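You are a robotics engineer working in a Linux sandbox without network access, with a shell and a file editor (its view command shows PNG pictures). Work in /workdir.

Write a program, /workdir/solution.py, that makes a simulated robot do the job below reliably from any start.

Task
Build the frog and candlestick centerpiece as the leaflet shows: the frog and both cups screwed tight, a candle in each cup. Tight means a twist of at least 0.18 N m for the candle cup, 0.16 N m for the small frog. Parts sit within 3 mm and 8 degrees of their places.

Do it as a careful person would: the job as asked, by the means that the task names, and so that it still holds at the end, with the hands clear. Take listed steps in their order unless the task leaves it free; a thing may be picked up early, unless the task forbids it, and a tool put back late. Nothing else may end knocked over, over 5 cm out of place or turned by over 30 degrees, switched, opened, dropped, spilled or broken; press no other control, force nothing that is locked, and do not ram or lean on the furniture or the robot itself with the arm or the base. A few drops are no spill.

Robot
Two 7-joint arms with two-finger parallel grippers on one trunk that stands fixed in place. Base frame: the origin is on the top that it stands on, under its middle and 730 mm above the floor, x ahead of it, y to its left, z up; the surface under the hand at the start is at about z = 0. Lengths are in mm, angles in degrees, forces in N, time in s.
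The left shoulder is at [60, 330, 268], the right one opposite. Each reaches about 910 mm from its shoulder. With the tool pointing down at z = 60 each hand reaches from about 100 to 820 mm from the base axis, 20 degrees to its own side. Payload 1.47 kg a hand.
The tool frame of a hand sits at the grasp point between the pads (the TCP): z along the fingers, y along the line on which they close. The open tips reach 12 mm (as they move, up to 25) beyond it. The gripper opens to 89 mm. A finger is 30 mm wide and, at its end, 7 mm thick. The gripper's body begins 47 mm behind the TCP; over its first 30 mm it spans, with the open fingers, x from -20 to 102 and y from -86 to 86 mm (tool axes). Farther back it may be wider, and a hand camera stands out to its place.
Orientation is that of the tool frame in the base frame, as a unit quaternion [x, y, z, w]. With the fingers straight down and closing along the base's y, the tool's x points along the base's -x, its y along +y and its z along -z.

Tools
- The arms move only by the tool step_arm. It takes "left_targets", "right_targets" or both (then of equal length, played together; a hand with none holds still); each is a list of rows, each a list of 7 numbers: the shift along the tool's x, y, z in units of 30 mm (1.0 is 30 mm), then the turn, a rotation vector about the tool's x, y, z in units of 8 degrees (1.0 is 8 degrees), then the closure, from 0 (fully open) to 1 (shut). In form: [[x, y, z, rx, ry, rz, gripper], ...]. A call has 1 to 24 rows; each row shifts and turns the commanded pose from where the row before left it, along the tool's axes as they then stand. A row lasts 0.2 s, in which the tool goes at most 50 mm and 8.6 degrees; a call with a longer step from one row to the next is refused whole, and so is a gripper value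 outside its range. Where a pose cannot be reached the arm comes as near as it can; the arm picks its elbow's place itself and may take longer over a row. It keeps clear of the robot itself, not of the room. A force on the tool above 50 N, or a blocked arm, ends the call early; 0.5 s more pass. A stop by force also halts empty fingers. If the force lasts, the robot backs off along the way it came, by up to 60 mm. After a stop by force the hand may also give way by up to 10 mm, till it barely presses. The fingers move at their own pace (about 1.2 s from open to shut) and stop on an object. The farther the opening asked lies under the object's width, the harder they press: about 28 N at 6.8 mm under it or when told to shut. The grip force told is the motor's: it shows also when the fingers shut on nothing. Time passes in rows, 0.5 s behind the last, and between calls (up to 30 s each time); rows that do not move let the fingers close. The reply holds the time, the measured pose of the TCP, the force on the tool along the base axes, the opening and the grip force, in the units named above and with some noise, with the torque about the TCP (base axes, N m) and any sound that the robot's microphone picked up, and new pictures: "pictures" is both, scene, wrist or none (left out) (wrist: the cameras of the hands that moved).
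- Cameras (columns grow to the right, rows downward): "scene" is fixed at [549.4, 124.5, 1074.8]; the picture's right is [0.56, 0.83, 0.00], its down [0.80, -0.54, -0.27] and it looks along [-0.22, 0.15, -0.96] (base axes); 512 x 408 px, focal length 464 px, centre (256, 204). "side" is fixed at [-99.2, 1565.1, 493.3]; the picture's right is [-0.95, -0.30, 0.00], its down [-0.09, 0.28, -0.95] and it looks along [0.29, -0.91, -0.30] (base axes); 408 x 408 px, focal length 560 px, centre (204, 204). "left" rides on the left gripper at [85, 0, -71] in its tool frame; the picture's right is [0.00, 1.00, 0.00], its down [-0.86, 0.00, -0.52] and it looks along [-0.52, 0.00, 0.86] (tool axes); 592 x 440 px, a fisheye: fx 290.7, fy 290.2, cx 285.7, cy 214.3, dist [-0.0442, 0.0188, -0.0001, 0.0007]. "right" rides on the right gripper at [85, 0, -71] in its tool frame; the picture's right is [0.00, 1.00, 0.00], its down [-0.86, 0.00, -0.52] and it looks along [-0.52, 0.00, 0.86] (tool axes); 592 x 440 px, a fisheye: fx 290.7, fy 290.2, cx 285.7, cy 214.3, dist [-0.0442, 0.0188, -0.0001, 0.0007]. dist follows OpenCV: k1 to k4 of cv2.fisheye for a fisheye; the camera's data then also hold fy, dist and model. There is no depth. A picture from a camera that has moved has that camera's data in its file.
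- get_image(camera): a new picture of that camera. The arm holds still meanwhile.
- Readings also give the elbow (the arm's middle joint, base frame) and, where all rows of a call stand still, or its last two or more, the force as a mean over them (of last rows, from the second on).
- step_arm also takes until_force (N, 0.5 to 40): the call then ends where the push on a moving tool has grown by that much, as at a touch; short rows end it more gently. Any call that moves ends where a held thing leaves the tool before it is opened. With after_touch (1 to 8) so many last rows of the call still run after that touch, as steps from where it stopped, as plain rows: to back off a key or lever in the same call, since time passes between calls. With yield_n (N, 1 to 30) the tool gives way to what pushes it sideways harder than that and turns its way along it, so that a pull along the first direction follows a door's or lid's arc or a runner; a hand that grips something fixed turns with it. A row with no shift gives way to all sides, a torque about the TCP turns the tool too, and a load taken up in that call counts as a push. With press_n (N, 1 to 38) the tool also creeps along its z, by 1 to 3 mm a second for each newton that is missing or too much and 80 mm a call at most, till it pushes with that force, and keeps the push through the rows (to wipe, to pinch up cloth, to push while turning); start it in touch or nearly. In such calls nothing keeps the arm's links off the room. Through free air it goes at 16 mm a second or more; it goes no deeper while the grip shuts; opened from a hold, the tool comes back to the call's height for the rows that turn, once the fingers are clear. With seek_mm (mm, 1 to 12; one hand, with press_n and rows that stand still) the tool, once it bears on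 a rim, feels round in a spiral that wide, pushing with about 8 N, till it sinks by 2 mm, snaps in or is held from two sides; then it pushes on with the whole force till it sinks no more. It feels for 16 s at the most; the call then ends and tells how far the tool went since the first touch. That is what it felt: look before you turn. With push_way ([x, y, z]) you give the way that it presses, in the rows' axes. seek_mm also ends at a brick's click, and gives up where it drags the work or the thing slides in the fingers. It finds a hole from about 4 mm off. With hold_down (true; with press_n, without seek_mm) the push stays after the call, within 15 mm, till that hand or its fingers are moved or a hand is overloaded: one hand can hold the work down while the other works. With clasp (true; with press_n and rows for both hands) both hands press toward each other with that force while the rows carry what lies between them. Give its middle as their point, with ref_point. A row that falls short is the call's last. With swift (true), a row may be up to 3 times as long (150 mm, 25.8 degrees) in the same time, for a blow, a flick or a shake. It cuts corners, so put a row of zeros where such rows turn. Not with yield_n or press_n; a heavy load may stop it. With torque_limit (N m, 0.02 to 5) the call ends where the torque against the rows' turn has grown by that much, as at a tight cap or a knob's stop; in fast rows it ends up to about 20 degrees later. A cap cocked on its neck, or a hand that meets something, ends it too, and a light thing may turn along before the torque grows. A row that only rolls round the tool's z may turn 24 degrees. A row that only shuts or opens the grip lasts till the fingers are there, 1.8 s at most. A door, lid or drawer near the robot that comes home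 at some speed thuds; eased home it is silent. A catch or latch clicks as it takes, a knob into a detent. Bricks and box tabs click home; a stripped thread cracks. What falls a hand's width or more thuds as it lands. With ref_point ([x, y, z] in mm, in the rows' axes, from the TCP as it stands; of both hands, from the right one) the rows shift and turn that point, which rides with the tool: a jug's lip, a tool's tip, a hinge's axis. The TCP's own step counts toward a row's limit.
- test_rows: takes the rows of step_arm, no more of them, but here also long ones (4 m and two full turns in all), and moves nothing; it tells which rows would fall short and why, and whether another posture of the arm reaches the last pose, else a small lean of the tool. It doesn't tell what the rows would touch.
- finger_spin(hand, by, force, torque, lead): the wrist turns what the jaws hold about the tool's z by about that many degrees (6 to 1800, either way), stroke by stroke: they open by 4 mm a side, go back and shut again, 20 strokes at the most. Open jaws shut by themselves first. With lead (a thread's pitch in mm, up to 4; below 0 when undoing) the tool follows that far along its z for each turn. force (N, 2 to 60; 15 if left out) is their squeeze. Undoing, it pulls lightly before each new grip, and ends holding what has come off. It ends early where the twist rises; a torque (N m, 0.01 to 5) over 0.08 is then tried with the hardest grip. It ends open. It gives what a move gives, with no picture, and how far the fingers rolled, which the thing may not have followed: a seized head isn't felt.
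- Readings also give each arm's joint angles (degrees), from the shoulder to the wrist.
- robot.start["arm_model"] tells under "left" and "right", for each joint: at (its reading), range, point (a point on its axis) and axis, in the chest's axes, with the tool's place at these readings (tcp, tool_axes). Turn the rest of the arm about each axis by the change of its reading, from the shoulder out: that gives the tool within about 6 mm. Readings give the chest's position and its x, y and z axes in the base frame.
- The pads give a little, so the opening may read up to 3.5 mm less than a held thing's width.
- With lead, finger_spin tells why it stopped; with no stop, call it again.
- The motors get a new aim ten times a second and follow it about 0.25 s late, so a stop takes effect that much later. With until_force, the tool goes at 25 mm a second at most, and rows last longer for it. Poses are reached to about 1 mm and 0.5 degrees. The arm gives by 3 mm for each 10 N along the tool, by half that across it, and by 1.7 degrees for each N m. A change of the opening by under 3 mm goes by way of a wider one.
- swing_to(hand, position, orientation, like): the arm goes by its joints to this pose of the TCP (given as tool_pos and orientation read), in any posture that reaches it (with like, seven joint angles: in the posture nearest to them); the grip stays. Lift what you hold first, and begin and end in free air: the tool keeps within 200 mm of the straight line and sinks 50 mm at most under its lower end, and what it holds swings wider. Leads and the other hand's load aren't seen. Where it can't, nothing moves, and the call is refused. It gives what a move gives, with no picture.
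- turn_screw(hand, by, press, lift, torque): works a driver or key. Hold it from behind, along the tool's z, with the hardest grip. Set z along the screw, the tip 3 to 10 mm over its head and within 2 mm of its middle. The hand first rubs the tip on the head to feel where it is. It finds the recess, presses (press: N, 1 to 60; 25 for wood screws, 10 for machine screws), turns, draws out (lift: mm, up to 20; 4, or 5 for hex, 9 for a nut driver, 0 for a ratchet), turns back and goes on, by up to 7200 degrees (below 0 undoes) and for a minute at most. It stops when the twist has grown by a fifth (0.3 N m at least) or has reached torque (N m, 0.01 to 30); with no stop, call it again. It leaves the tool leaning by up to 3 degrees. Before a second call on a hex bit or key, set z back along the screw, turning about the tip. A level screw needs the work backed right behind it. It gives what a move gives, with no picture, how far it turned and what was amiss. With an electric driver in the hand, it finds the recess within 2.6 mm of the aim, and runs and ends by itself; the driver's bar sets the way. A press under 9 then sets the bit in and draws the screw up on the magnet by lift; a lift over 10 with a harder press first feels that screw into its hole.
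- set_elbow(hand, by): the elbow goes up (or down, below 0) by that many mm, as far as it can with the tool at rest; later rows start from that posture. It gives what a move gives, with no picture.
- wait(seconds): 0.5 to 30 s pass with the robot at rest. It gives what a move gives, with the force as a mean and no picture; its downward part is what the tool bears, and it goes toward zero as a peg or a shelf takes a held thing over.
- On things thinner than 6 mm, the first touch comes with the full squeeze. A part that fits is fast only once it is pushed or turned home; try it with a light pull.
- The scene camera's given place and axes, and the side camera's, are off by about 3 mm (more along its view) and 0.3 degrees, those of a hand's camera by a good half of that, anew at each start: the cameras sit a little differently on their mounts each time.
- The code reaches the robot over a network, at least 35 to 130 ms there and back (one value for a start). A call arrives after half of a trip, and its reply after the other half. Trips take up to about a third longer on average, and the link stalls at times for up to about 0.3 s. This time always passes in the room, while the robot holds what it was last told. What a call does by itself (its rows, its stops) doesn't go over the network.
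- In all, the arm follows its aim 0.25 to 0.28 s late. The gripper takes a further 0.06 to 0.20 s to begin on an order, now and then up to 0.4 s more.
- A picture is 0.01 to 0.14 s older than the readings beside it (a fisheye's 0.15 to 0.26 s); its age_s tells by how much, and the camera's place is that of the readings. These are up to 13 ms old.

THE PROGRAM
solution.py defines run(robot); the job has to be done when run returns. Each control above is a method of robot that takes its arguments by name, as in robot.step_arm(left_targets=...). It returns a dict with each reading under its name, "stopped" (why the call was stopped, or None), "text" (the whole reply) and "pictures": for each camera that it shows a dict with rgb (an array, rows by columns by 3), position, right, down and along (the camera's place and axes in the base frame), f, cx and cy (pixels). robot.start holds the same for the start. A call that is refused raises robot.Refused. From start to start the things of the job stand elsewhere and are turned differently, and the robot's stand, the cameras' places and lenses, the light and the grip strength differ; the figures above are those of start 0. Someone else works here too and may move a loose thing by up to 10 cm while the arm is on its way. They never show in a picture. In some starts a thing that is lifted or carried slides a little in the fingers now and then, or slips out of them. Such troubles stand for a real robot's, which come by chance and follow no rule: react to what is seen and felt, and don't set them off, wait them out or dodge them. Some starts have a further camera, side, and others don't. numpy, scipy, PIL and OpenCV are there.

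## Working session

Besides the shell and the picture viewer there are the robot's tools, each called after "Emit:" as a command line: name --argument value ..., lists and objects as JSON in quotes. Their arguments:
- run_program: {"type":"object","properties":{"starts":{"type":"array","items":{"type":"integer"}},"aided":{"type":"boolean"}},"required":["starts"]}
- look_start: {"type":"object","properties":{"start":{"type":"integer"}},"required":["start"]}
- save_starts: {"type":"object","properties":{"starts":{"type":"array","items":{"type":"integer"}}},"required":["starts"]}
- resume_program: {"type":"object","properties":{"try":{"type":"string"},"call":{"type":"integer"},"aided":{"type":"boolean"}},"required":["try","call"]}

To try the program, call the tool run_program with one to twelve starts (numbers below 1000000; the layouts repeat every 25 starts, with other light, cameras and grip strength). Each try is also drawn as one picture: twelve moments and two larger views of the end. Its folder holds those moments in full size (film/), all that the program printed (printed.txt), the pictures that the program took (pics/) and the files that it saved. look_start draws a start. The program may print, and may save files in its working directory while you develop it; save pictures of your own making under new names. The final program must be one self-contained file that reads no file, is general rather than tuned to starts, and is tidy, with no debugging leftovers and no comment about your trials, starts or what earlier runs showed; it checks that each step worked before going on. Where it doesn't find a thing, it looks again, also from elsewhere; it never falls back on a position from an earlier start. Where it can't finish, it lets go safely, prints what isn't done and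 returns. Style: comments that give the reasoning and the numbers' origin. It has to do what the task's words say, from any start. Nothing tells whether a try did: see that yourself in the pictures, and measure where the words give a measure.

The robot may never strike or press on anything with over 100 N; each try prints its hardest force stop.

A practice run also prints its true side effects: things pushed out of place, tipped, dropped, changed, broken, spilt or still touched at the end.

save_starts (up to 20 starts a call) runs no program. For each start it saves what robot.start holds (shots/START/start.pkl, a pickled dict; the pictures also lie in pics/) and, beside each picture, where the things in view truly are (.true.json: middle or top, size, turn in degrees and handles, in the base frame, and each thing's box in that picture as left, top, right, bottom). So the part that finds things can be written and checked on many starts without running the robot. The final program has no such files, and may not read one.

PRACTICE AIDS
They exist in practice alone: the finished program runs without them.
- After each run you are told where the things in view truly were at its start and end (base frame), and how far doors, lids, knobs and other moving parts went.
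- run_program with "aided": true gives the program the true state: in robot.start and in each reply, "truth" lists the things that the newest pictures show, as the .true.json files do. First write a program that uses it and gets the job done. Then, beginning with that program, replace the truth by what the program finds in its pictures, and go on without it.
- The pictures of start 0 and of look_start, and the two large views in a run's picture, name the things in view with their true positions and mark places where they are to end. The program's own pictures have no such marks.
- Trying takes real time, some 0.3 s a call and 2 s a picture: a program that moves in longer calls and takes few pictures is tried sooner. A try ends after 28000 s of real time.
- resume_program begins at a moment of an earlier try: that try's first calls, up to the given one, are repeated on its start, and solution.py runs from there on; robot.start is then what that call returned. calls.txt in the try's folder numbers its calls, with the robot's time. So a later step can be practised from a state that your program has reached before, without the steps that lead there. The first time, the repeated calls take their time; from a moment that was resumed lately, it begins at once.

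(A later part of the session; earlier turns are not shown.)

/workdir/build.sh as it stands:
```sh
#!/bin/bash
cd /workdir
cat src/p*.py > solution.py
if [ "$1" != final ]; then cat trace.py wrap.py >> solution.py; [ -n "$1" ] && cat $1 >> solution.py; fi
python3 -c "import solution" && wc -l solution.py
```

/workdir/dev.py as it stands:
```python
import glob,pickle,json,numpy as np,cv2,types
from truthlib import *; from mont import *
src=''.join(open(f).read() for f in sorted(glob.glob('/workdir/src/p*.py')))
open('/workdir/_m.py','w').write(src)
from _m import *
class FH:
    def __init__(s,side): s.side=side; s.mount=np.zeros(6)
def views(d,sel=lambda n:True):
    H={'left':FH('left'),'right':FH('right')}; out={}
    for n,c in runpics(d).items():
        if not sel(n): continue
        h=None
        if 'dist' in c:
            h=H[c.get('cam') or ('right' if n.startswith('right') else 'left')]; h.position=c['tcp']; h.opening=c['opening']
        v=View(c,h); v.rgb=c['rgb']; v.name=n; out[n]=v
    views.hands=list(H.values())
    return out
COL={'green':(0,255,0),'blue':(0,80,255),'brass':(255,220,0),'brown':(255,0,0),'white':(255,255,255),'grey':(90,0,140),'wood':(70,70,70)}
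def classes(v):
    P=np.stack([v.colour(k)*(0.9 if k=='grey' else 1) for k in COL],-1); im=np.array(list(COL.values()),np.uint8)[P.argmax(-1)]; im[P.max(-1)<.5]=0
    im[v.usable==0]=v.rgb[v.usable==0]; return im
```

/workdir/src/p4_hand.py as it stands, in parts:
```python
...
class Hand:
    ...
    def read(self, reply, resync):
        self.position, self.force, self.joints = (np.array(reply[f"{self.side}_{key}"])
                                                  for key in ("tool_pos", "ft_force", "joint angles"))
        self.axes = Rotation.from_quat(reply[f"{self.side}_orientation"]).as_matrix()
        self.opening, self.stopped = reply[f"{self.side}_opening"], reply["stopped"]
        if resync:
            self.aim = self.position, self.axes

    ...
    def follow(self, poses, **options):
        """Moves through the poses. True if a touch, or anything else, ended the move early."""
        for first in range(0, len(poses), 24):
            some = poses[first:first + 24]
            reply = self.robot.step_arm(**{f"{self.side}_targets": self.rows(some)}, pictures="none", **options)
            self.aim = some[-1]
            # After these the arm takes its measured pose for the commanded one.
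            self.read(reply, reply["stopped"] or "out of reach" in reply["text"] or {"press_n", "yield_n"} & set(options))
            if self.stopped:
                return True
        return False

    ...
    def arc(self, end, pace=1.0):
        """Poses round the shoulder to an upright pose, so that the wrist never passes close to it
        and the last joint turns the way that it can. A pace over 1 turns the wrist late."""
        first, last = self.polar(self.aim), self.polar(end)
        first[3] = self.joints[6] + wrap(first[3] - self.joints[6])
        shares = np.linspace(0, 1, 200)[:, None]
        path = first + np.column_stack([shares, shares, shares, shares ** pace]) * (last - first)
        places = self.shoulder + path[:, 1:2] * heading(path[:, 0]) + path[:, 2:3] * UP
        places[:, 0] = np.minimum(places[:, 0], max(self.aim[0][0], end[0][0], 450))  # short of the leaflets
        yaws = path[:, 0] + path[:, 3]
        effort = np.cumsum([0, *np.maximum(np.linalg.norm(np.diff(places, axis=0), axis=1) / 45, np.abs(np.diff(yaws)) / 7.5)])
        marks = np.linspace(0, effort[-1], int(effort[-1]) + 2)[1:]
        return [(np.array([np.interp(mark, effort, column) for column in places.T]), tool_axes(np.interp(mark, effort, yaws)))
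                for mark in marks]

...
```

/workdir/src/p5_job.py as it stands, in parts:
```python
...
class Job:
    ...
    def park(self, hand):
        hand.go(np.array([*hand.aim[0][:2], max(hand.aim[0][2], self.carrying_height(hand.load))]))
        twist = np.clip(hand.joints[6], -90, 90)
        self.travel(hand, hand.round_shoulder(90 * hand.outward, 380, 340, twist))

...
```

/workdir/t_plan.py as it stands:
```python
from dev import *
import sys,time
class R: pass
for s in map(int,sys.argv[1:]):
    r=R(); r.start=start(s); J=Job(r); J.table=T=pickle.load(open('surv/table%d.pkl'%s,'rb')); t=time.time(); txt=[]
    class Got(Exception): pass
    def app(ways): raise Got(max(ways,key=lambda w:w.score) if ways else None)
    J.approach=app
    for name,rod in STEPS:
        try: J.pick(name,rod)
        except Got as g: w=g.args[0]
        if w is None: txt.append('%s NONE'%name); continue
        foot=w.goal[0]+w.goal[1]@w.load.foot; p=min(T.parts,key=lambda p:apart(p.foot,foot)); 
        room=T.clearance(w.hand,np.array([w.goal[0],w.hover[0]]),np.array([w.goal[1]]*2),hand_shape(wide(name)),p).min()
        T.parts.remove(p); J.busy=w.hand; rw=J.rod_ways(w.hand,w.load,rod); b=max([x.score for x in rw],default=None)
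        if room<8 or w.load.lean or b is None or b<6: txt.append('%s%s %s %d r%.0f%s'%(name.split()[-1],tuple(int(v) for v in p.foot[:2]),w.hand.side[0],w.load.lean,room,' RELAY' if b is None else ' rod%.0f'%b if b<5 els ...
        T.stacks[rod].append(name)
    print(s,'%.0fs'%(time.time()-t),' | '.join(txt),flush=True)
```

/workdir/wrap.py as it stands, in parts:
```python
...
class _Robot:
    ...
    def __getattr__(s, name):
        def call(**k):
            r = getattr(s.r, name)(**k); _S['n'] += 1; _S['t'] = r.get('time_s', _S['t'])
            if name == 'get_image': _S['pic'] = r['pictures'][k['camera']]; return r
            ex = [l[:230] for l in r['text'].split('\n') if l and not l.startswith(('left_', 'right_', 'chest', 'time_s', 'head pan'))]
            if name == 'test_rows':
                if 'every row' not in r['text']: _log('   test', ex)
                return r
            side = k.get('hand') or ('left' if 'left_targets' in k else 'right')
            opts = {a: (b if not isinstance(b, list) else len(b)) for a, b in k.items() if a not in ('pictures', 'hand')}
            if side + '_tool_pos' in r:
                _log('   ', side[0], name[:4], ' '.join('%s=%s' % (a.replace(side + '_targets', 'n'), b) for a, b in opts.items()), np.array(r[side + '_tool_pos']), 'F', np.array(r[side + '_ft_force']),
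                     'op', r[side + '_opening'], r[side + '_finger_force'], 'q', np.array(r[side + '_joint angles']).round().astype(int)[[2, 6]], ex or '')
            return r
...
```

```bash
cd /workdir && head -40 runs/019_start0/log.txt | cut -c1-250; head -12 runs/019_start2/log.txt | cut -c1-330; ls old; cat kin.py | head -60
```

```text
   1    1.0     l step n=2 [428.8 504.7 342.1] F [ 0.  -0.1  0.7] op 89.0 0.1 q [ 42 143] ["left joints allow a turn about the tool's z of: [330.0, -80.0]"]
   2    2.0     r step n=1 [458.9  31.  338.4] F [0.4 0.3 0.5] op 88.8 0.1 q [   8 -137] ["right joints allow a turn about the tool's z of: [310.0, -40.0]"]
   2    2.0 >> park left
   3    2.8     l step n=1 [428.9 504.4 341.9] F [ 0.2  0.1 -0.5] op 89.0 0.2 q [ 42 143] ["left joints allow a turn about the tool's z of: [330.0, -80.0]"]
   4    6.2     l step n=10 [ 60.2 707.2 341.1] F [-0.6 -0.5  0.1] op 89.0 0.0 q [ 4 89] ["left joints allow a turn about the tool's z of: [330.0, -90.0]"]
   4    6.2 >> park right
   5    7.0     r step n=1 [459.   30.9 337.7] F [-0.3  0.6  0.7] op 88.8 0.0 q [   8 -137] ["right joints allow a turn about the tool's z of: [310.0, -40.0]"]
   6   11.4     r step n=23 [ 272.  -686.8  337.7] F [ 0.3  0.1 -0.2] op 88.8 0.1 q [ -25 -175] ["right hand out of reach, approached as far as the arm can: row 19 (row 19: the arm would meet the robot's body; short by 34.0 mm and 0.0 degrees)", "rig
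   8   13.7     l step n=4 [ 56.8 708.2 291.4] F [ 0.3 -0.7  0.3] op 89.0 0.0 q [ 4 88] ["left joints allow a turn about the tool's z of: [330.0, -90.0]"]
  10   16.1     l step n=8 [279.4 638.5 288.7] F [ 0.1 -0.4  0. ] op 89.0 0.0 q [20 84] ["left joints allow a turn about the tool's z of: [270.0, -140.0]"]
  12   18.4     l step n=8 [418.8 459.4 287.2] F [-0.2  0.4  1.2] op 89.0 0.1 q [34 78] ["left joints allow a turn about the tool's z of: [270.0, -140.0]"]
  14   20.8     l step n=8 [430.1 231.5 293.4] F [-0.1  0.5 -0.7] op 89.0 0.2 q [47 70] ["left joints allow a turn about the tool's z of: [260.0, -150.0]"]
  16   23.1     l step n=8 [304.1  40.6 291.7] F [ 0.9 -0.1 -0.3] op 89.0 0.1 q [53 62] ["left joints allow a turn about the tool's z of: [260.0, -130.0]"]
  18   26.9     l step n=15 [304.3  40.  289.5] F [0.  0.7 0.3] op 89.0 0.1 q [ 41 -17] ["left joints allow a turn about the tool's z of: [170.0, -220.0]"]
  20   30.4     l step n=14 [304.6  39.5 289.6] F [-0.2  1.3  0.2] op 89.0 0.1 q [  28 -100] ["left joints allow a turn about the tool's z of: [80.0, -310.0]"]
  22   32.8     l step n=8 [427.3 234.  288.7] F [-0.1  0.4 -0.1] op 89.0 0.0 q [ 12 -94] ["left joints allow a turn about the tool's z of: [90.0, -330.0]"]
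  24   35.1     l step n=8 [416.9 459.6 288.9] F [-0.4 -0.1  0. ] op 89.0 0.1 q [ -3 -89] ["left joints allow a turn about the tool's z of: [90.0, -330.0]"]
  26   37.5     l step n=8 [275.2 643.1 292. ] F [-1.2  0.3 -0.4] op 89.0 0.0 q [-20 -84] ["left joints allow a turn about the tool's z of: [150.0, -270.0]"]
  28   39.8     l step n=8 [ 56.9 709.6 292.5] F [ 0.1 -0.8 -0.2] op 89.0 0.1 q [-34 -78] ["left joints allow a turn about the tool's z of: [150.0, -270.0]"]
  29   39.8 >> park left
  30   40.8     l step n=1 [ 57.3 709.6 292.4] F [0.7 0.4 0. ] op 89.0 0.0 q [-33 -78] ["left joints allow a turn about the tool's z of: [150.0, -270.0]"]
  31   41.8     l step n=2 [ 57.1 707.7 341.6] F [ 0.5  0.1 -0.2] op 89.0 0.1 q [-30 -68] ["left joints allow a turn about the tool's z of: [160.0, -260.0]"]
  32   42.6     r step n=7 [ 270.4 -687.2  339.1] F [ 0.7 -0.4  0.3] op 88.8 0.0 q [ -25 -175] ["right hand out of reach, approached as far as the arm can: row 1 (row 1: the arm would meet the robot's body; short by 44.0 mm and 0.0 degrees)", "right 
  34   43.5     r step n=7 [ 270.4 -687.2  339.1] F [-0.7  0.2  0. ] op 88.8 0.2 q [ -25 -175] ['right hand out of reach, approached as far as the arm can: row 1 (row 1: joint 7 at its end (1 is at the shoulder); short by 14.0 mm and 7.0 degrees)', "
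  36   44.5     r step n=12 [ 270.4 -687.2  339.1] F [-1.1  0.9  0.3] op 88.8 0.0 q [ -25 -175] ["right hand out of reach, approached as far as the arm can: row 1 (row 1: the arm would meet the robot's body; short by 28.0 mm and 7.0 degrees)", "right
  38   45.4     r step n=17 [ 270.4 -687.2  339.1] F [-0.9  0.3  0.3] op 88.8 0.0 q [ -25 -175] ["right hand out of reach, approached as far as the arm can: row 1 (row 1: the arm would meet the robot's body; short by 37.0 mm and 7.0 degrees)", "right
  40   46.4     r step n=21 [ 271.9 -687.2  339.1] F [ 0.1  0.2 -0.9] op 88.8 0.2 q [ -25 -176] ["right hand out of reach, approached as far as the arm can: row 1 (row 1: the arm would meet the robot's body; short by 39.0 mm and 7.0 degrees)", "right
  42   47.4     r step n=24 [ 271.9 -687.2  339.1] F [ 0.5 -0.4  0. ] op 88.8 0.1 q [ -25 -176] ["right hand out of reach, approached as far as the arm can: row 1 (row 1: the arm would meet the robot's body; short by 25.0 mm and 7.0 degrees)", "right
  42   47.4 Traceback (most recent call last):
  File "solution.py", line 1250, in run
    try: _run(_Robot(robot))
         ~~~~^^^^^^^^^^^^^^^
  File "solution.py", line 1175, in run
    job.survey()
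    ~~~~~~~~~~^^
  File "solution.py", line 918, in survey
    views = [View(self.robot.get_image(camera="scene")["pictures"]["scene"])] + self.sweep(self.hands)
                                                                                ~~~~~~~~~~^^^^^^^^^^^^
  File "solution.py", line 908, in sweep
    self.travel(hand, hand.round_shoulder(azimuth * hand.outward, 380, self.carrying_height() + 20, turned), rest=2)
   1    1.4     l step n=3 [459.3 -44.4 340.8] F [-0.2 -0.8  0.2] op 88.8 0.0 q [   7 -136] ["left joints allow a turn about the tool's z of: [40.0, -320.0]"]
   2    2.3     r step n=2 [ 409.  -428.   339.9] F [-0.2  0.2 -0.3] op 88.6 0.0 q [ 36 148] ["right joints allow a turn about the tool's z of: [80.0, -350.0]"]
   2    2.3 >> park right
   3    3.1     r step n=1 [ 409.3 -427.9  339.9] F [ 0.1 -1.1 -0.7] op 88.6 0.1 q [ 36 148] ["right joints allow a turn about the tool's z of: [80.0, -350.0]"]
   4    7.1     r step n=24 [ 223.5 -666.4  339.2] F [ 0.3 -0.3 -0.5] op 88.6 0.0 q [ 46 175] ['right hand out of reach, approached as far as the arm can: row 17 (row 17: joint 1, 7 at its end (1 is at the shoulder); short by 14.0 mm and 6.0 degrees)', "right joints allow a turn about the tool's z of: [0.0, -360.0]"]
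   4    7.1 Traceback (most recent call last):
  File "solution.py", line 1250, in run
    try: _run(_Robot(robot))
         ~~~~^^^^^^^^^^^^^^^
  File "solution.py", line 1175, in run
    job.survey()
    ~~~~~~~~~~^^
exp_016.py
import numpy as np
from scipy.spatial.transform import Rotation as Rot
def fk(m,q):
    R=np.eye(3); t=np.zeros(3); pts=[]; axes=[]
    for a,p,ax,v in zip(m['at'],m['point'],m['axis'],q):
        p=R@np.array(p)+t; ax=R@np.array(ax); ax/=np.linalg.norm(ax); pts.append(p); axes.append(ax)
        Q=Rot.from_rotvec(ax*np.radians(v-a)).as_matrix()
        R=Q@R; t=Q@(t-p)+p
    return R@np.array(m['tcp'])+t, R@np.array(m['tool_axes']).T, np.array(pts), np.array(axes)
```

```bash
cd /workdir && python3 - <<'E'
import re
p='src/p4_hand.py'; s=open(p).read()
s=s.replace('''        self.position, self.force, self.joints = (np.array(reply[f"{self.side}_{key}"])
                                                  for key in ("tool_pos", "ft_force", "joint angles"))
''','''        self.position, self.force = (np.array(reply[f"{self.side}_{key}"]) for key in ("tool_pos", "ft_force"))
        self.twist = self.outward * reply[f"{self.side}_joint angles"][6]  # the arms are mirror images
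''')
s=s.replace('''        self.opening, self.stopped = reply[f"{self.side}_opening"], reply["stopped"]
        if resync:''','''        self.opening = reply[f"{self.side}_opening"]
        self.stopped = reply["stopped"] or ("out of reach" if "out of reach" in reply["text"] else None)
        if resync or self.stopped:''')
s=s.replace('''            self.read(reply, reply["stopped"] or "out of reach" in reply["text"] or {"press_n", "yield_n"} & set(options))''','''            self.read(reply, resync="press_n" in options or "yield_n" in options)''')
s=s.replace("# After these the arm takes its measured pose for the commanded one.","# After these, as after a stop, the arm takes its measured pose for the commanded one.")
s=s.replace("self.joints[6]","self.twist")
open(p,'w').write(s)
p='src/p5_job.py'; s=open(p).read()
s=s.replace("hand.joints[6]","hand.twist")
open(p,'w').write(s)
p='wrap.py'; s=open(p).read()
s=s.replace("'time_s', 'head pan')","'time_s', 'head pan', 'left joints allow', 'right joints allow')")
open(p,'w').write(s)
E
grep -n "joints" src/*.py dev.py t_plan.py; ./build.sh
```

```text
1253 solution.py
```

Emit:
run_program --starts '[0,1]'

```text
start 0: the program ran to its end; ended at 1304 s after 685 calls; force stops 0; side effects: none; picture: runs/020_start0/film.png
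truly, at the start (base frame, mm): three-rod base middle [345.0, 381.0, 90.0], turned -89.0 degrees; round foot middle [486.0, 611.0, 9.0], turned -21.0 degrees; ball bead middle [254.0, 52.0, 15.0], turned -145.0 degrees; vase spindle middle [97.0, 730.0, 26.0], turned -47.0 degrees; spacer ring middle [376.0, 180.0, 5.0], turned 165.0 degrees; spool spindle middle [265.0, 661.0, 15.0], turned 180.0 degrees; drip pan middle [458.0, -48.0, 6.0], turned -61.0 degrees; finial foot middle [155.0, 126.0, 9.0], turned 28.0 degrees; tapered stem middle [227.0, 479.0, 11.0], turned 47.0 degrees; finial collar middle [391.0, 592.0, 5.0], turned 175.0 degrees; finial ball middle [460.0, 238.0, 25.0], turned 100.0 degrees; round foot middle [356.0, -6.0, 9.0], turned -115.0 degrees; vase spindle middle [256.0, 144.0, 26.0], turned -159.0 degrees; ball bead middle [465.0, 419.0, 15.0], turned 72.0 degrees; drip pan middle [127.0, -19.0, 6.0], turned 166.0 degrees; short candle middle [397.0, 74.0, 44.0], turned -28.0 degrees
truly, at the end (base frame, mm): three-rod base middle [339.0, 378.0, 90.0], turned -98.0 degrees; round foot middle [326.0, 275.0, 31.0], turned -89.0 degrees; ball bead middle [352.0, 483.0, 54.0], turned -63.0 degrees; vase spindle middle [326.0, 274.0, 66.0], turned -162.0 degrees; spacer ring middle [352.0, 483.0, 125.0], turned -123.0 degrees; spool spindle middle [353.0, 483.0, 145.0], turned 148.0 degrees; drip pan middle [352.0, 482.0, 165.0], turned 9.0 degrees; finial foot middle [339.0, 378.0, 30.0], turned 97.0 degrees; tapered stem middle [340.0, 378.0, 50.0], turned 11.0 degrees; finial collar middle [339.0, 379.0, 66.0], turned 27.0 degrees; finial ball middle [339.0, 379.0, 96.0], turned -15.0 degrees; round foot middle [353.0, 482.0, 31.0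], turned -38.0 degrees; vase spindle middle [353.0, 483.0, 95.0], turned -88.0 degrees; ball bead middle [325.0, 275.0, 106.0], turned 6.0 degrees; drip pan middle [325.0, 274.0, 126.0], turned -178.0 degrees; short candle middle [325.0, 274.0, 189.0], turned -3.0 degrees
t=1304 done

start 1: the program ran to its end; ended at 1413 s after 801 calls; force stops 0; side effects: none; picture: runs/020_start1/film.png
truly, at the start (base frame, mm): three-rod base middle [321.0, -129.0, 90.0], turned 90.0 degrees; round foot middle [143.0, 113.0, 9.0], turned 4.0 degrees; ball bead middle [213.0, -72.0, 15.0], turned -166.0 degrees; vase spindle middle [290.0, 151.0, 26.0], turned -144.0 degrees; spacer ring middle [85.0, -116.0, 5.0], turned 85.0 degrees; spool spindle middle [355.0, 124.0, 15.0], turned 122.0 degrees; drip pan middle [261.0, -383.0, 6.0], turned 54.0 degrees; finial foot middle [439.0, -217.0, 9.0], turned 108.0 degrees; tapered stem middle [203.0, 34.0, 11.0], turned -68.0 degrees; finial collar middle [370.0, 227.0, 5.0], turned 79.0 degrees; finial ball middle [220.0, -488.0, 25.0], turned -118.0 degrees; round foot middle [78.0, -548.0, 9.0], turned 23.0 degrees; vase spindle middle [396.0, -531.0, 26.0], turned -175.0 degrees; ball bead middle [280.0, 284.0, 15.0], turned -84.0 degrees; drip pan middle [413.0, -296.0, 6.0], turned 98.0 degrees; short candle middle [156.0, -277.0, 44.0], turned 11.0 degrees
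truly, at the end (base frame, mm): three-rod base middle [320.0, -129.0, 90.0], turned 90.0 degrees; round foot middle [321.0, -24.0, 31.0], turned -7.0 degrees; ball bead middle [319.0, -235.0, 54.0], turned 148.0 degrees; vase spindle middle [320.0, -235.0, 95.0], turned 171.0 degrees; spacer ring middle [320.0, -234.0, 125.0], turned 42.0 degrees; spool spindle middle [320.0, -234.0, 145.0], turned 84.0 degrees; drip pan middle [321.0, -25.0, 126.0], turned 118.0 degrees; finial foot middle [320.0, -129.0, 30.0], turned 116.0 degrees; tapered stem middle [320.0, -129.0, 50.0], turned -101.0 degrees; finial collar middle [321.0, -128.0, 66.0], turned 55.0 degrees; finial ball middle [320.0, -129.0, 96.0], turned -36.0 degrees; round foot middle [319.0, -235.0, 31.0], turned 124.0 degrees; vase spindle middle [321.0, -24.0, 66.0], turned -101.0 degrees; ball bead middle [321.0, -25.0, 106.0], turned -105.0 degrees; drip pan middle [319.0, -234.0, 165.0], turned 112.0 degrees; short candle middle [156.0, -277.0, 44.0], turned 11.0 degrees
t=117 finial foot: the fingers did not get round the finial foot; trying again
t=122 finial foot: the finial foot is not where it was; trying again
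t=1287 candle: the fingers did not get round the candle; trying again
t=1302 candle: the fingers did not get round the candle; trying again
t=1316 candle: the fingers did not get round the candle; trying again
t=1331 candle: the fingers did not get round the candle; trying again
t=1345 candle: the fingers did not get round the candle; trying again
t=1360 candle: the fingers did not get round the candle; trying again
t=1372 candle: the fingers did not get round the candle; trying again
t=1386 candle: the fingers did not get round the candle; trying again
t=1399 candle: the fingers did not get round the candle; trying again
t=1413 candle: the fingers did not get round the candle; trying again
t=1413 the candle could not be put on the tall rod
```

View /workdir/runs/020_start0/film.png

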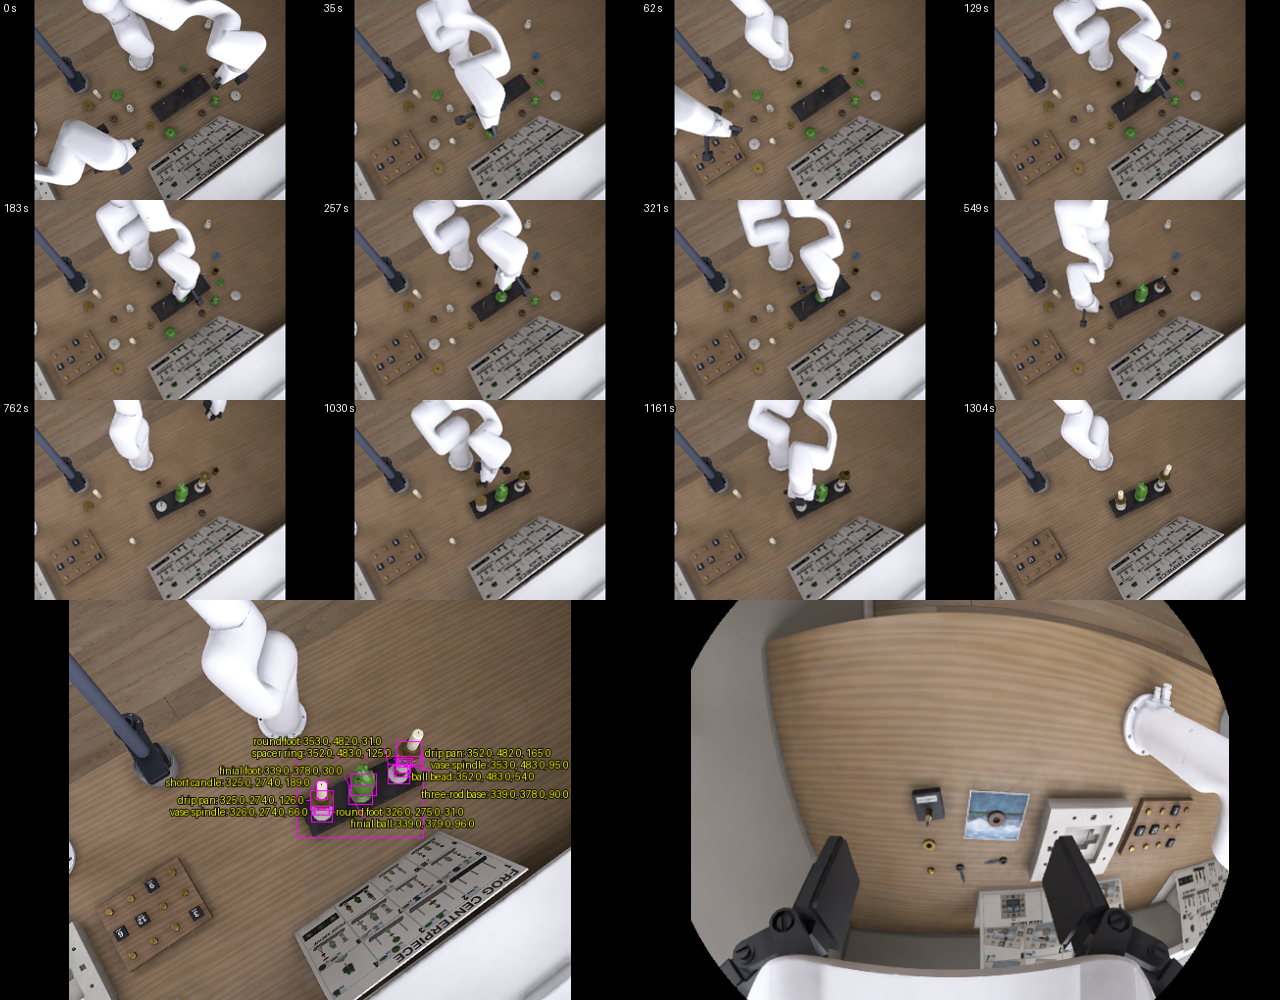

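```bash
cd /workdir; sed -n 40,135p runs/020_start0/log.txt | cut -c1-260; tail -1 runs/020_start0/log.txt
```

```text
  55  102.1     r step n=1 [  56.9 -713.   289.7] F [ 0.3 -0.1  0. ] op 88.8 0.0 q [-23  96] 
  56  103.1     r step n=2 [  60.4 -713.   337.6] F [ 0.   0.  -0.2] op 88.8 0.0 q [-22  97] 
  58  104.5     l step n=1 [ 58.2 708.5 340.4] F [0.  0.  0.7] op 69.9 0.0 q [-31 -67] 
  59  109.1     l step n=19 [163.9 114.1 268.8] F [ 0.8 -0.8  0.5] op 69.9 0.1 q [ 33 -36] 
  60  111.6     l step n=7 [152.2 126.5  78.4] F [-0.2 -0.2  0.4] op 69.9 0.0 q [ 39 -24] 
  60  111.6   = approach [270] -> Way(14.0 left goal [154.4 125.9  23.1] yaw -65 lean 0)
  61  111.6   = locate pic24 Part(finial foot [154.4 125.9] 0.89) 10 -> [155.5 125.4   0. ]
  62  114.7     l step n=2 until_force=3 [155.  125.4  29.6] F [0.7 0.5 0.5] op 69.9 0.0 q [ 36 -20] 
  63  115.5     l step n=1 until_force=6 [155.5 126.2  24.7] F [ 0.2 -0.3  0.2] op 69.9 0.0 q [ 36 -20] 
  64  116.2     l step n=1 until_force=6 [155.  125.2  23.7] F [ 0.1 -0.4 -0.5] op 69.9 0.2 q [ 36 -20] 
  65  117.0     l step n=1 until_force=6 [155.1 125.1  23.8] F [ 0.6  0.2 -1. ] op 69.9 0.1 q [ 36 -20] 
  66  117.8     l step n=1 until_force=6 [155.4 125.8  22.5] F [-0.6 -0.2  0.3] op 69.9 0.0 q [ 37 -20] 
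  67  117.8   = locate pic25 Part(finial foot [155.5 125.4] 0.89) 6 -> [154.7 125.7   0. ]
  68  120.0     l step n=1 [155.3 125.8  22.7] F [-0.4 -0.1  0.1] op 55.5 27.1 q [ 37 -20] 
  68  120.0   mounts [ 1.45  0.42 -4.12 -0.05  0.07 -0.11] [-1.25  0.66  1.79 -0.03 -0.08  0.06]
  69  120.9     l step n=1 [156.4 125.4  26.9] F [-0.4  0.4 -1.1] op 55.5 28.0 q [ 36 -20] 
  70  122.1     l step n=3 [154.4 125.5  77.6] F [-0.4  0.2 -0.2] op 55.5 27.7 q [ 32 -19] 
  71  123.7     l step n=5 [160.9 110.  267.8] F [-0.6 -0.4  0.9] op 55.5 27.0 q [ 20 -18] 
  71  123.7 >> fit left[finial foot [-0.   0.  22.7] 0.0] [27] middle
  73  124.7     l step n=1 [160.5 110.  267.4] F [0.  0.2 0.3] op 55.5 27.6 q [ 20 -18] 
  74  127.5     l step n=11 [346.8 380.1 268.7] F [ 0.6  0.5 -1.1] op 55.5 27.6 q [-4  3] 
  75  128.9     l step n=4 [349.1 379.5 210.1] F [-1.2 -0.4  0.1] op 55.5 27.6 q [-4  3] 
  75  128.9   = approach [27] -> Way(15.0 left goal [345.1 380.9  85. ] yaw 10 lean 0)
  76  128.9   = measure_load left[finial foot [-0.   0.  22.7] 0.0] pic26 -> ([-1.   0.  -2.3], 0.70)
  76  128.9   = refit Base([345.1 380.9] 90.98) (pic26) 6 -> (Base([345.6 379.2] 90.98), 0.51)
  77  131.8     l step n=2 until_force=3 [348.2 377.6 161.1] F [ 0.   0.1 -0.6] op 55.5 27.1 q [-5  3] 
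  78  132.5     l step n=1 until_force=3 [345.2 378.4 155.6] F [ 0.9  0.1 -0.1] op 55.5 27.5 q [-5  3] 
  79  133.3     l step n=1 until_force=3 [345.7 379.4 155.8] F [ 0.2  0.6 -0.1] op 55.5 27.5 q [-5  3] 
  80  134.1     l step n=1 until_force=3 [344.9 378.1 155.5] F [-0.9  0.2  0.5] op 55.5 27.3 q [-5  3] 
  81  134.9     l step n=1 until_force=3 [345.3 380.  155.2] F [ 0.3 -0.1 -1.1] op 55.5 27.5 q [-5  3] 
  82  134.9   = measure_load left[finial foot [-0.   0.  22.7] 0.0] pic27 -> ([ 0.1 -1.  -2.5], 0.66)
  82  134.9   = refit Base([345.6 379.2] 90.98) (pic27) 3 -> (Base([344.4 380.3] 91.02), 0.64)
  83  136.5     l step n=6 until_force=3 [345.2 379.8 150.8] F [-0.3  0.4  0.3] op 55.5 27.3 q [-5  3] ["stopped in row 4 (left hand): the force on the tool changed by as much as was asked; the commanded pose now lies on the row's line, as far along as the too
  83  136.5 >> feel left[finial foot [-0.   0.  22.7] 0.0] 5
  84  145.3     l step n=3 press_n=5 seek_mm=5 push_way=3 [344.5 380.   82.9] F [2.3 0.3 2.8] op 55.5 27.4 q [-6  3] ['the left tool went since the first touch: [-0.6, 0.3, -67.6]']
  85  146.5     l step n=1 [343.6 380.   83. ] F [ 2.5 -0.1  3. ] op 70.4 0.1 q [-6  3] 
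  86  148.9     l step n=9 [345.1 378.5 210.1] F [ 0.2 -0.1 -0.1] op 70.4 0.0 q [-4  4] 
  87  148.9   = refit Base([345.6 379.2] 90.98) (pic28) 5 -> (Base([345.9 379.3] 90.84), 0.50)
  87  148.9   = sits pic28 finial foot middle -> (12, 0.84)
  88  150.4     l step n=2 [342.4 379.  270. ] F [ 0.1 -0.5  0. ] op 70.4 0.1 q [-4  3] 
  88  150.4 >> do_step tapered stem middle
  88  150.4 >> pick tapered stem middle
  90  152.2     l step n=1 [342.7 379.  270.1] F [-0.5 -0.2 -0.2] op 46.2 0.1 q [-4  3] 
  91  153.8     l step n=5 [238.2 491.2 268.5] F [-0.6 -0.1  0. ] op 46.2 0.0 q [-14  12] 
  92  155.8     l step n=7 [226.4 477.4  85.2] F [0.1 0.9 0.4] op 46.2 0.0 q [-19  12] 
  92  155.8   = approach [34] -> Way(15.0 left goal [226.  477.7  37.9] yaw 42 lean 0)
  93  155.8   = locate pic29 Part(tapered stem [226.  477.7] 0.81) 10 -> [226.7 478.2   0. ]
  94  158.3     l step n=1 until_force=3 [230.  479.7  42.2] F [-0.2  0.3 -0.3] op 46.2 0.1 q [-21  13] 
  95  159.1     l step n=1 until_force=6 [226.9 478.2  38.9] F [ 0.  -0.9  0. ] op 46.2 0.2 q [-22  13] 
  96  159.9     l step n=1 until_force=6 [225.3 477.9  39.1] F [-0.6 -0.1  0.7] op 46.2 0.0 q [-21  13] 
  97  160.7     l step n=1 until_force=6 [225.4 477.9  37.7] F [1.2 0.4 0.5] op 46.2 0.1 q [-21  13] 
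  98  161.5     l step n=1 until_force=6 [226.2 477.2  37.9] F [ 0.3  0.6 -0.3] op 46.2 0.1 q [-21  13] 
  99  161.5   = locate pic30 Part(tapered stem [226.7 478.2] 0.81) 6 -> [226.6 478.1   0. ]
 100  163.3     l step n=1 [226.2 477.2  37.9] F [-0.2 -0.4 -0.5] op 20.7 27.6 q [-21  13] 
 100  163.3   mounts [ 1.49  0.44 -4.08 -0.04  0.06 -0.11] [-1.25  0.66  1.8  -0.03 -0.08  0.06]
 101  164.2     l step n=1 [225.7 477.1  43.3] F [-0.2 -0.3  0.3] op 20.7 27.7 q [-21  13] 
 102  165.4     l step n=3 [223.6 476.7  87.1] F [ 0.2  0.2 -0.7] op 20.7 28.0 q [-19  12] 
 103  167.0     l step n=5 [236.6 486.7 270.4] F [-0.3 -0.5  0. ] op 20.7 28.1 q [-13  12] 
 103  167.0 >> fit left[tapered stem [ 0.9 -0.  37.9] 0.0] [27] middle
 105  167.9     l step n=1 [236.7 487.1 270.4] F [0.6 1.  0.5] op 20.7 27.7 q [-13  12] 
 106  169.6     l step n=5 [345.5 378.8 271.4] F [ 0.1 -0.8  0.7] op 20.7 28.3 q [-4  2] 
 107  170.8     l step n=3 [344.2 378.8 225.3] F [-0.1 -0.4  1.1] op 20.7 27.9 q [-4  2] 
 107  170.8   = approach [27] -> Way(15.0 left goal [345.  379.1  85. ] yaw 10 lean 0)
 108  170.8   = measure_load left[tapered stem [ 0.9 -0.  37.9] 0.0] pic31 -> ([-2.5  3.   3.7], 0.69)
 108  170.8   = refit Base([345.9 379.3] 90.84) (pic31) 6 -> (Base([345.9 379.3] 90.84), 0.49)
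 109  173.6     l step n=2 until_force=3 [344.  377.7 174.4] F [-0.8  0.6  0.6] op 20.7 28.4 q [-5  2] 
 110  174.4     l step n=1 until_force=3 [345.4 378.7 170.9] F [-0.5  0.1  0. ] op 20.7 27.8 q [-5  2] 
 111  175.2     l step n=1 until_force=3 [344.5 380.3 171.1] F [ 0.1 -0.5  0. ] op 20.7 28.2 q [-5  3] 
 112  176.0     l step n=1 until_force=3 [344.6 378.7 171.1] F [ 0.2  0.4 -0.3] op 20.7 27.4 q [-4  3] 
 113  176.8     l step n=1 until_force=3 [344.6 378.7 171. ] F [-0.4 -0.4 -0.5] op 20.7 27.1 q [-5  2] 
 114  176.8   = measure_load left[tapered stem [ 0.9 -0.  37.9] 0.0] pic32 -> ([-1.7  2.1  3.3], 0.75)
 114  176.8   = refit Base([345.9 379.3] 90.84) (pic32) 3 -> (Base([345.9 379.3] 90.84), 0.48)
 115  179.0     l step n=6 until_force=3 [344.1 380.  160.2] F [ 0.5 -0.1 -0.8] op 20.7 28.0 q [-5  2] ["stopped in row 6 (left hand): the force on the tool changed by as much as was asked; the commanded pose now lies on the row's line, as far along as the too
 116  182.8     l step n=16 until_force=6 yield_n=1.5 [344.4 380.2  84.9] F [0.2 0.  0.5] op 20.7 27.4 q [-6  2] 
 117  184.0     l step n=1 [344.4 380.2  84.8] F [ 0.  -0.1  0.6] op 45.6 0.0 q [-6  2] 
 118  186.6     l step n=10 [343.6 380.3 226.1] F [-0.5 -0.3 -0.8] op 45.9 0.1 q [-4  2] 
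 119  186.6   = refit Base([345.9 379.3] 90.84) (pic33) 5 -> (Base([345.9 379.3] 90.84), 0.49)
 119  186.6   = sits pic33 tapered stem middle -> (39, 0.33)
 120  188.0     l step n=1 [342.2 376.8 268.2] F [0.  0.2 1.1] op 45.7 0.1 q [-4  3] 
 120  188.0 >> do_step finial collar middle
 120  188.0 >> pick finial collar middle
 122  189.3     l step n=1 [342.2 377.  268. ] F [-0.1 -0.7 -0.4] op 49.6 0.1 q [-4  3] 
 123  191.7     l step n=5 [390.1 587.3 270.4] F [-0.1  0.3  0.1] op 49.6 0.1 q [-20  -6] 
 124  194.4     l step n=7 [389.9 590.   78. ] F [-0.1 -0.1  0.4] op 49.6 0.1 q [-22 -13] 
 124  194.4   = approach [27] -> Way(14.8 left goal [391.6 591.4  25.7] yaw 28 lean 0)
 125  194.4   = locate pic34 Part(finial collar [391.6 591.4] 0.90) 10 -> [390.7 592.6   0. ]
 126  197.0     l step n=1 until_force=3 [386.8 592.7  31.4] F [ 0.7 -0.5  0.7] op 49.6 0.1 q [-20 -18] 
 127  197.8     l step n=1 until_force=6 [391.3 592.4  27.9] F [0.1 0.4 0.2] op 49.6 0.2 q [-20 -18] 
 128  198.6     l step n=1 until_force=6 [390.9 592.4  25.4] F [ 0.3 -0.6  0. ] op 49.6 0.1 q [-20 -18] 
 129  198.6   = locate pic35 Part(finial collar [390.7 592.6] 0.90) 6 -> [388.4 590.4   0. ]
 130  200.2     l step n=1 [390.6 592.7  25.6] F [-0.3  0.5  0.1] op 35.0 28.1 q [-20 -18] 
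 130  200.2   mounts [ 1.49  0.44 -4.08 -0.04  0.06 -0.11] [-1.25  0.66  1.8  -0.03 -0.08  0.06]
 131  201.1     l step n=1 [390.8 592.8  29.6] F [ 0.6  0.  -0.8] op 35.0 27.8 q [-20 -17] 
 132  202.3     l step n=3 [393.4 592.2  74.9] F [-1.  -0.7  0.2] op 35.0 27.7 q [-22 -13] 
 133  203.9     l step n=5 [396.1 594.4 270. ] F [-0.2  0.2 -1.2] op 35.0 28.2 q [-21  -7] 
 133  203.9 >> fit left[finial collar [-3.   0.  25.6] 0.0] [27] middle
 685 1303.5 real 3253 s
```

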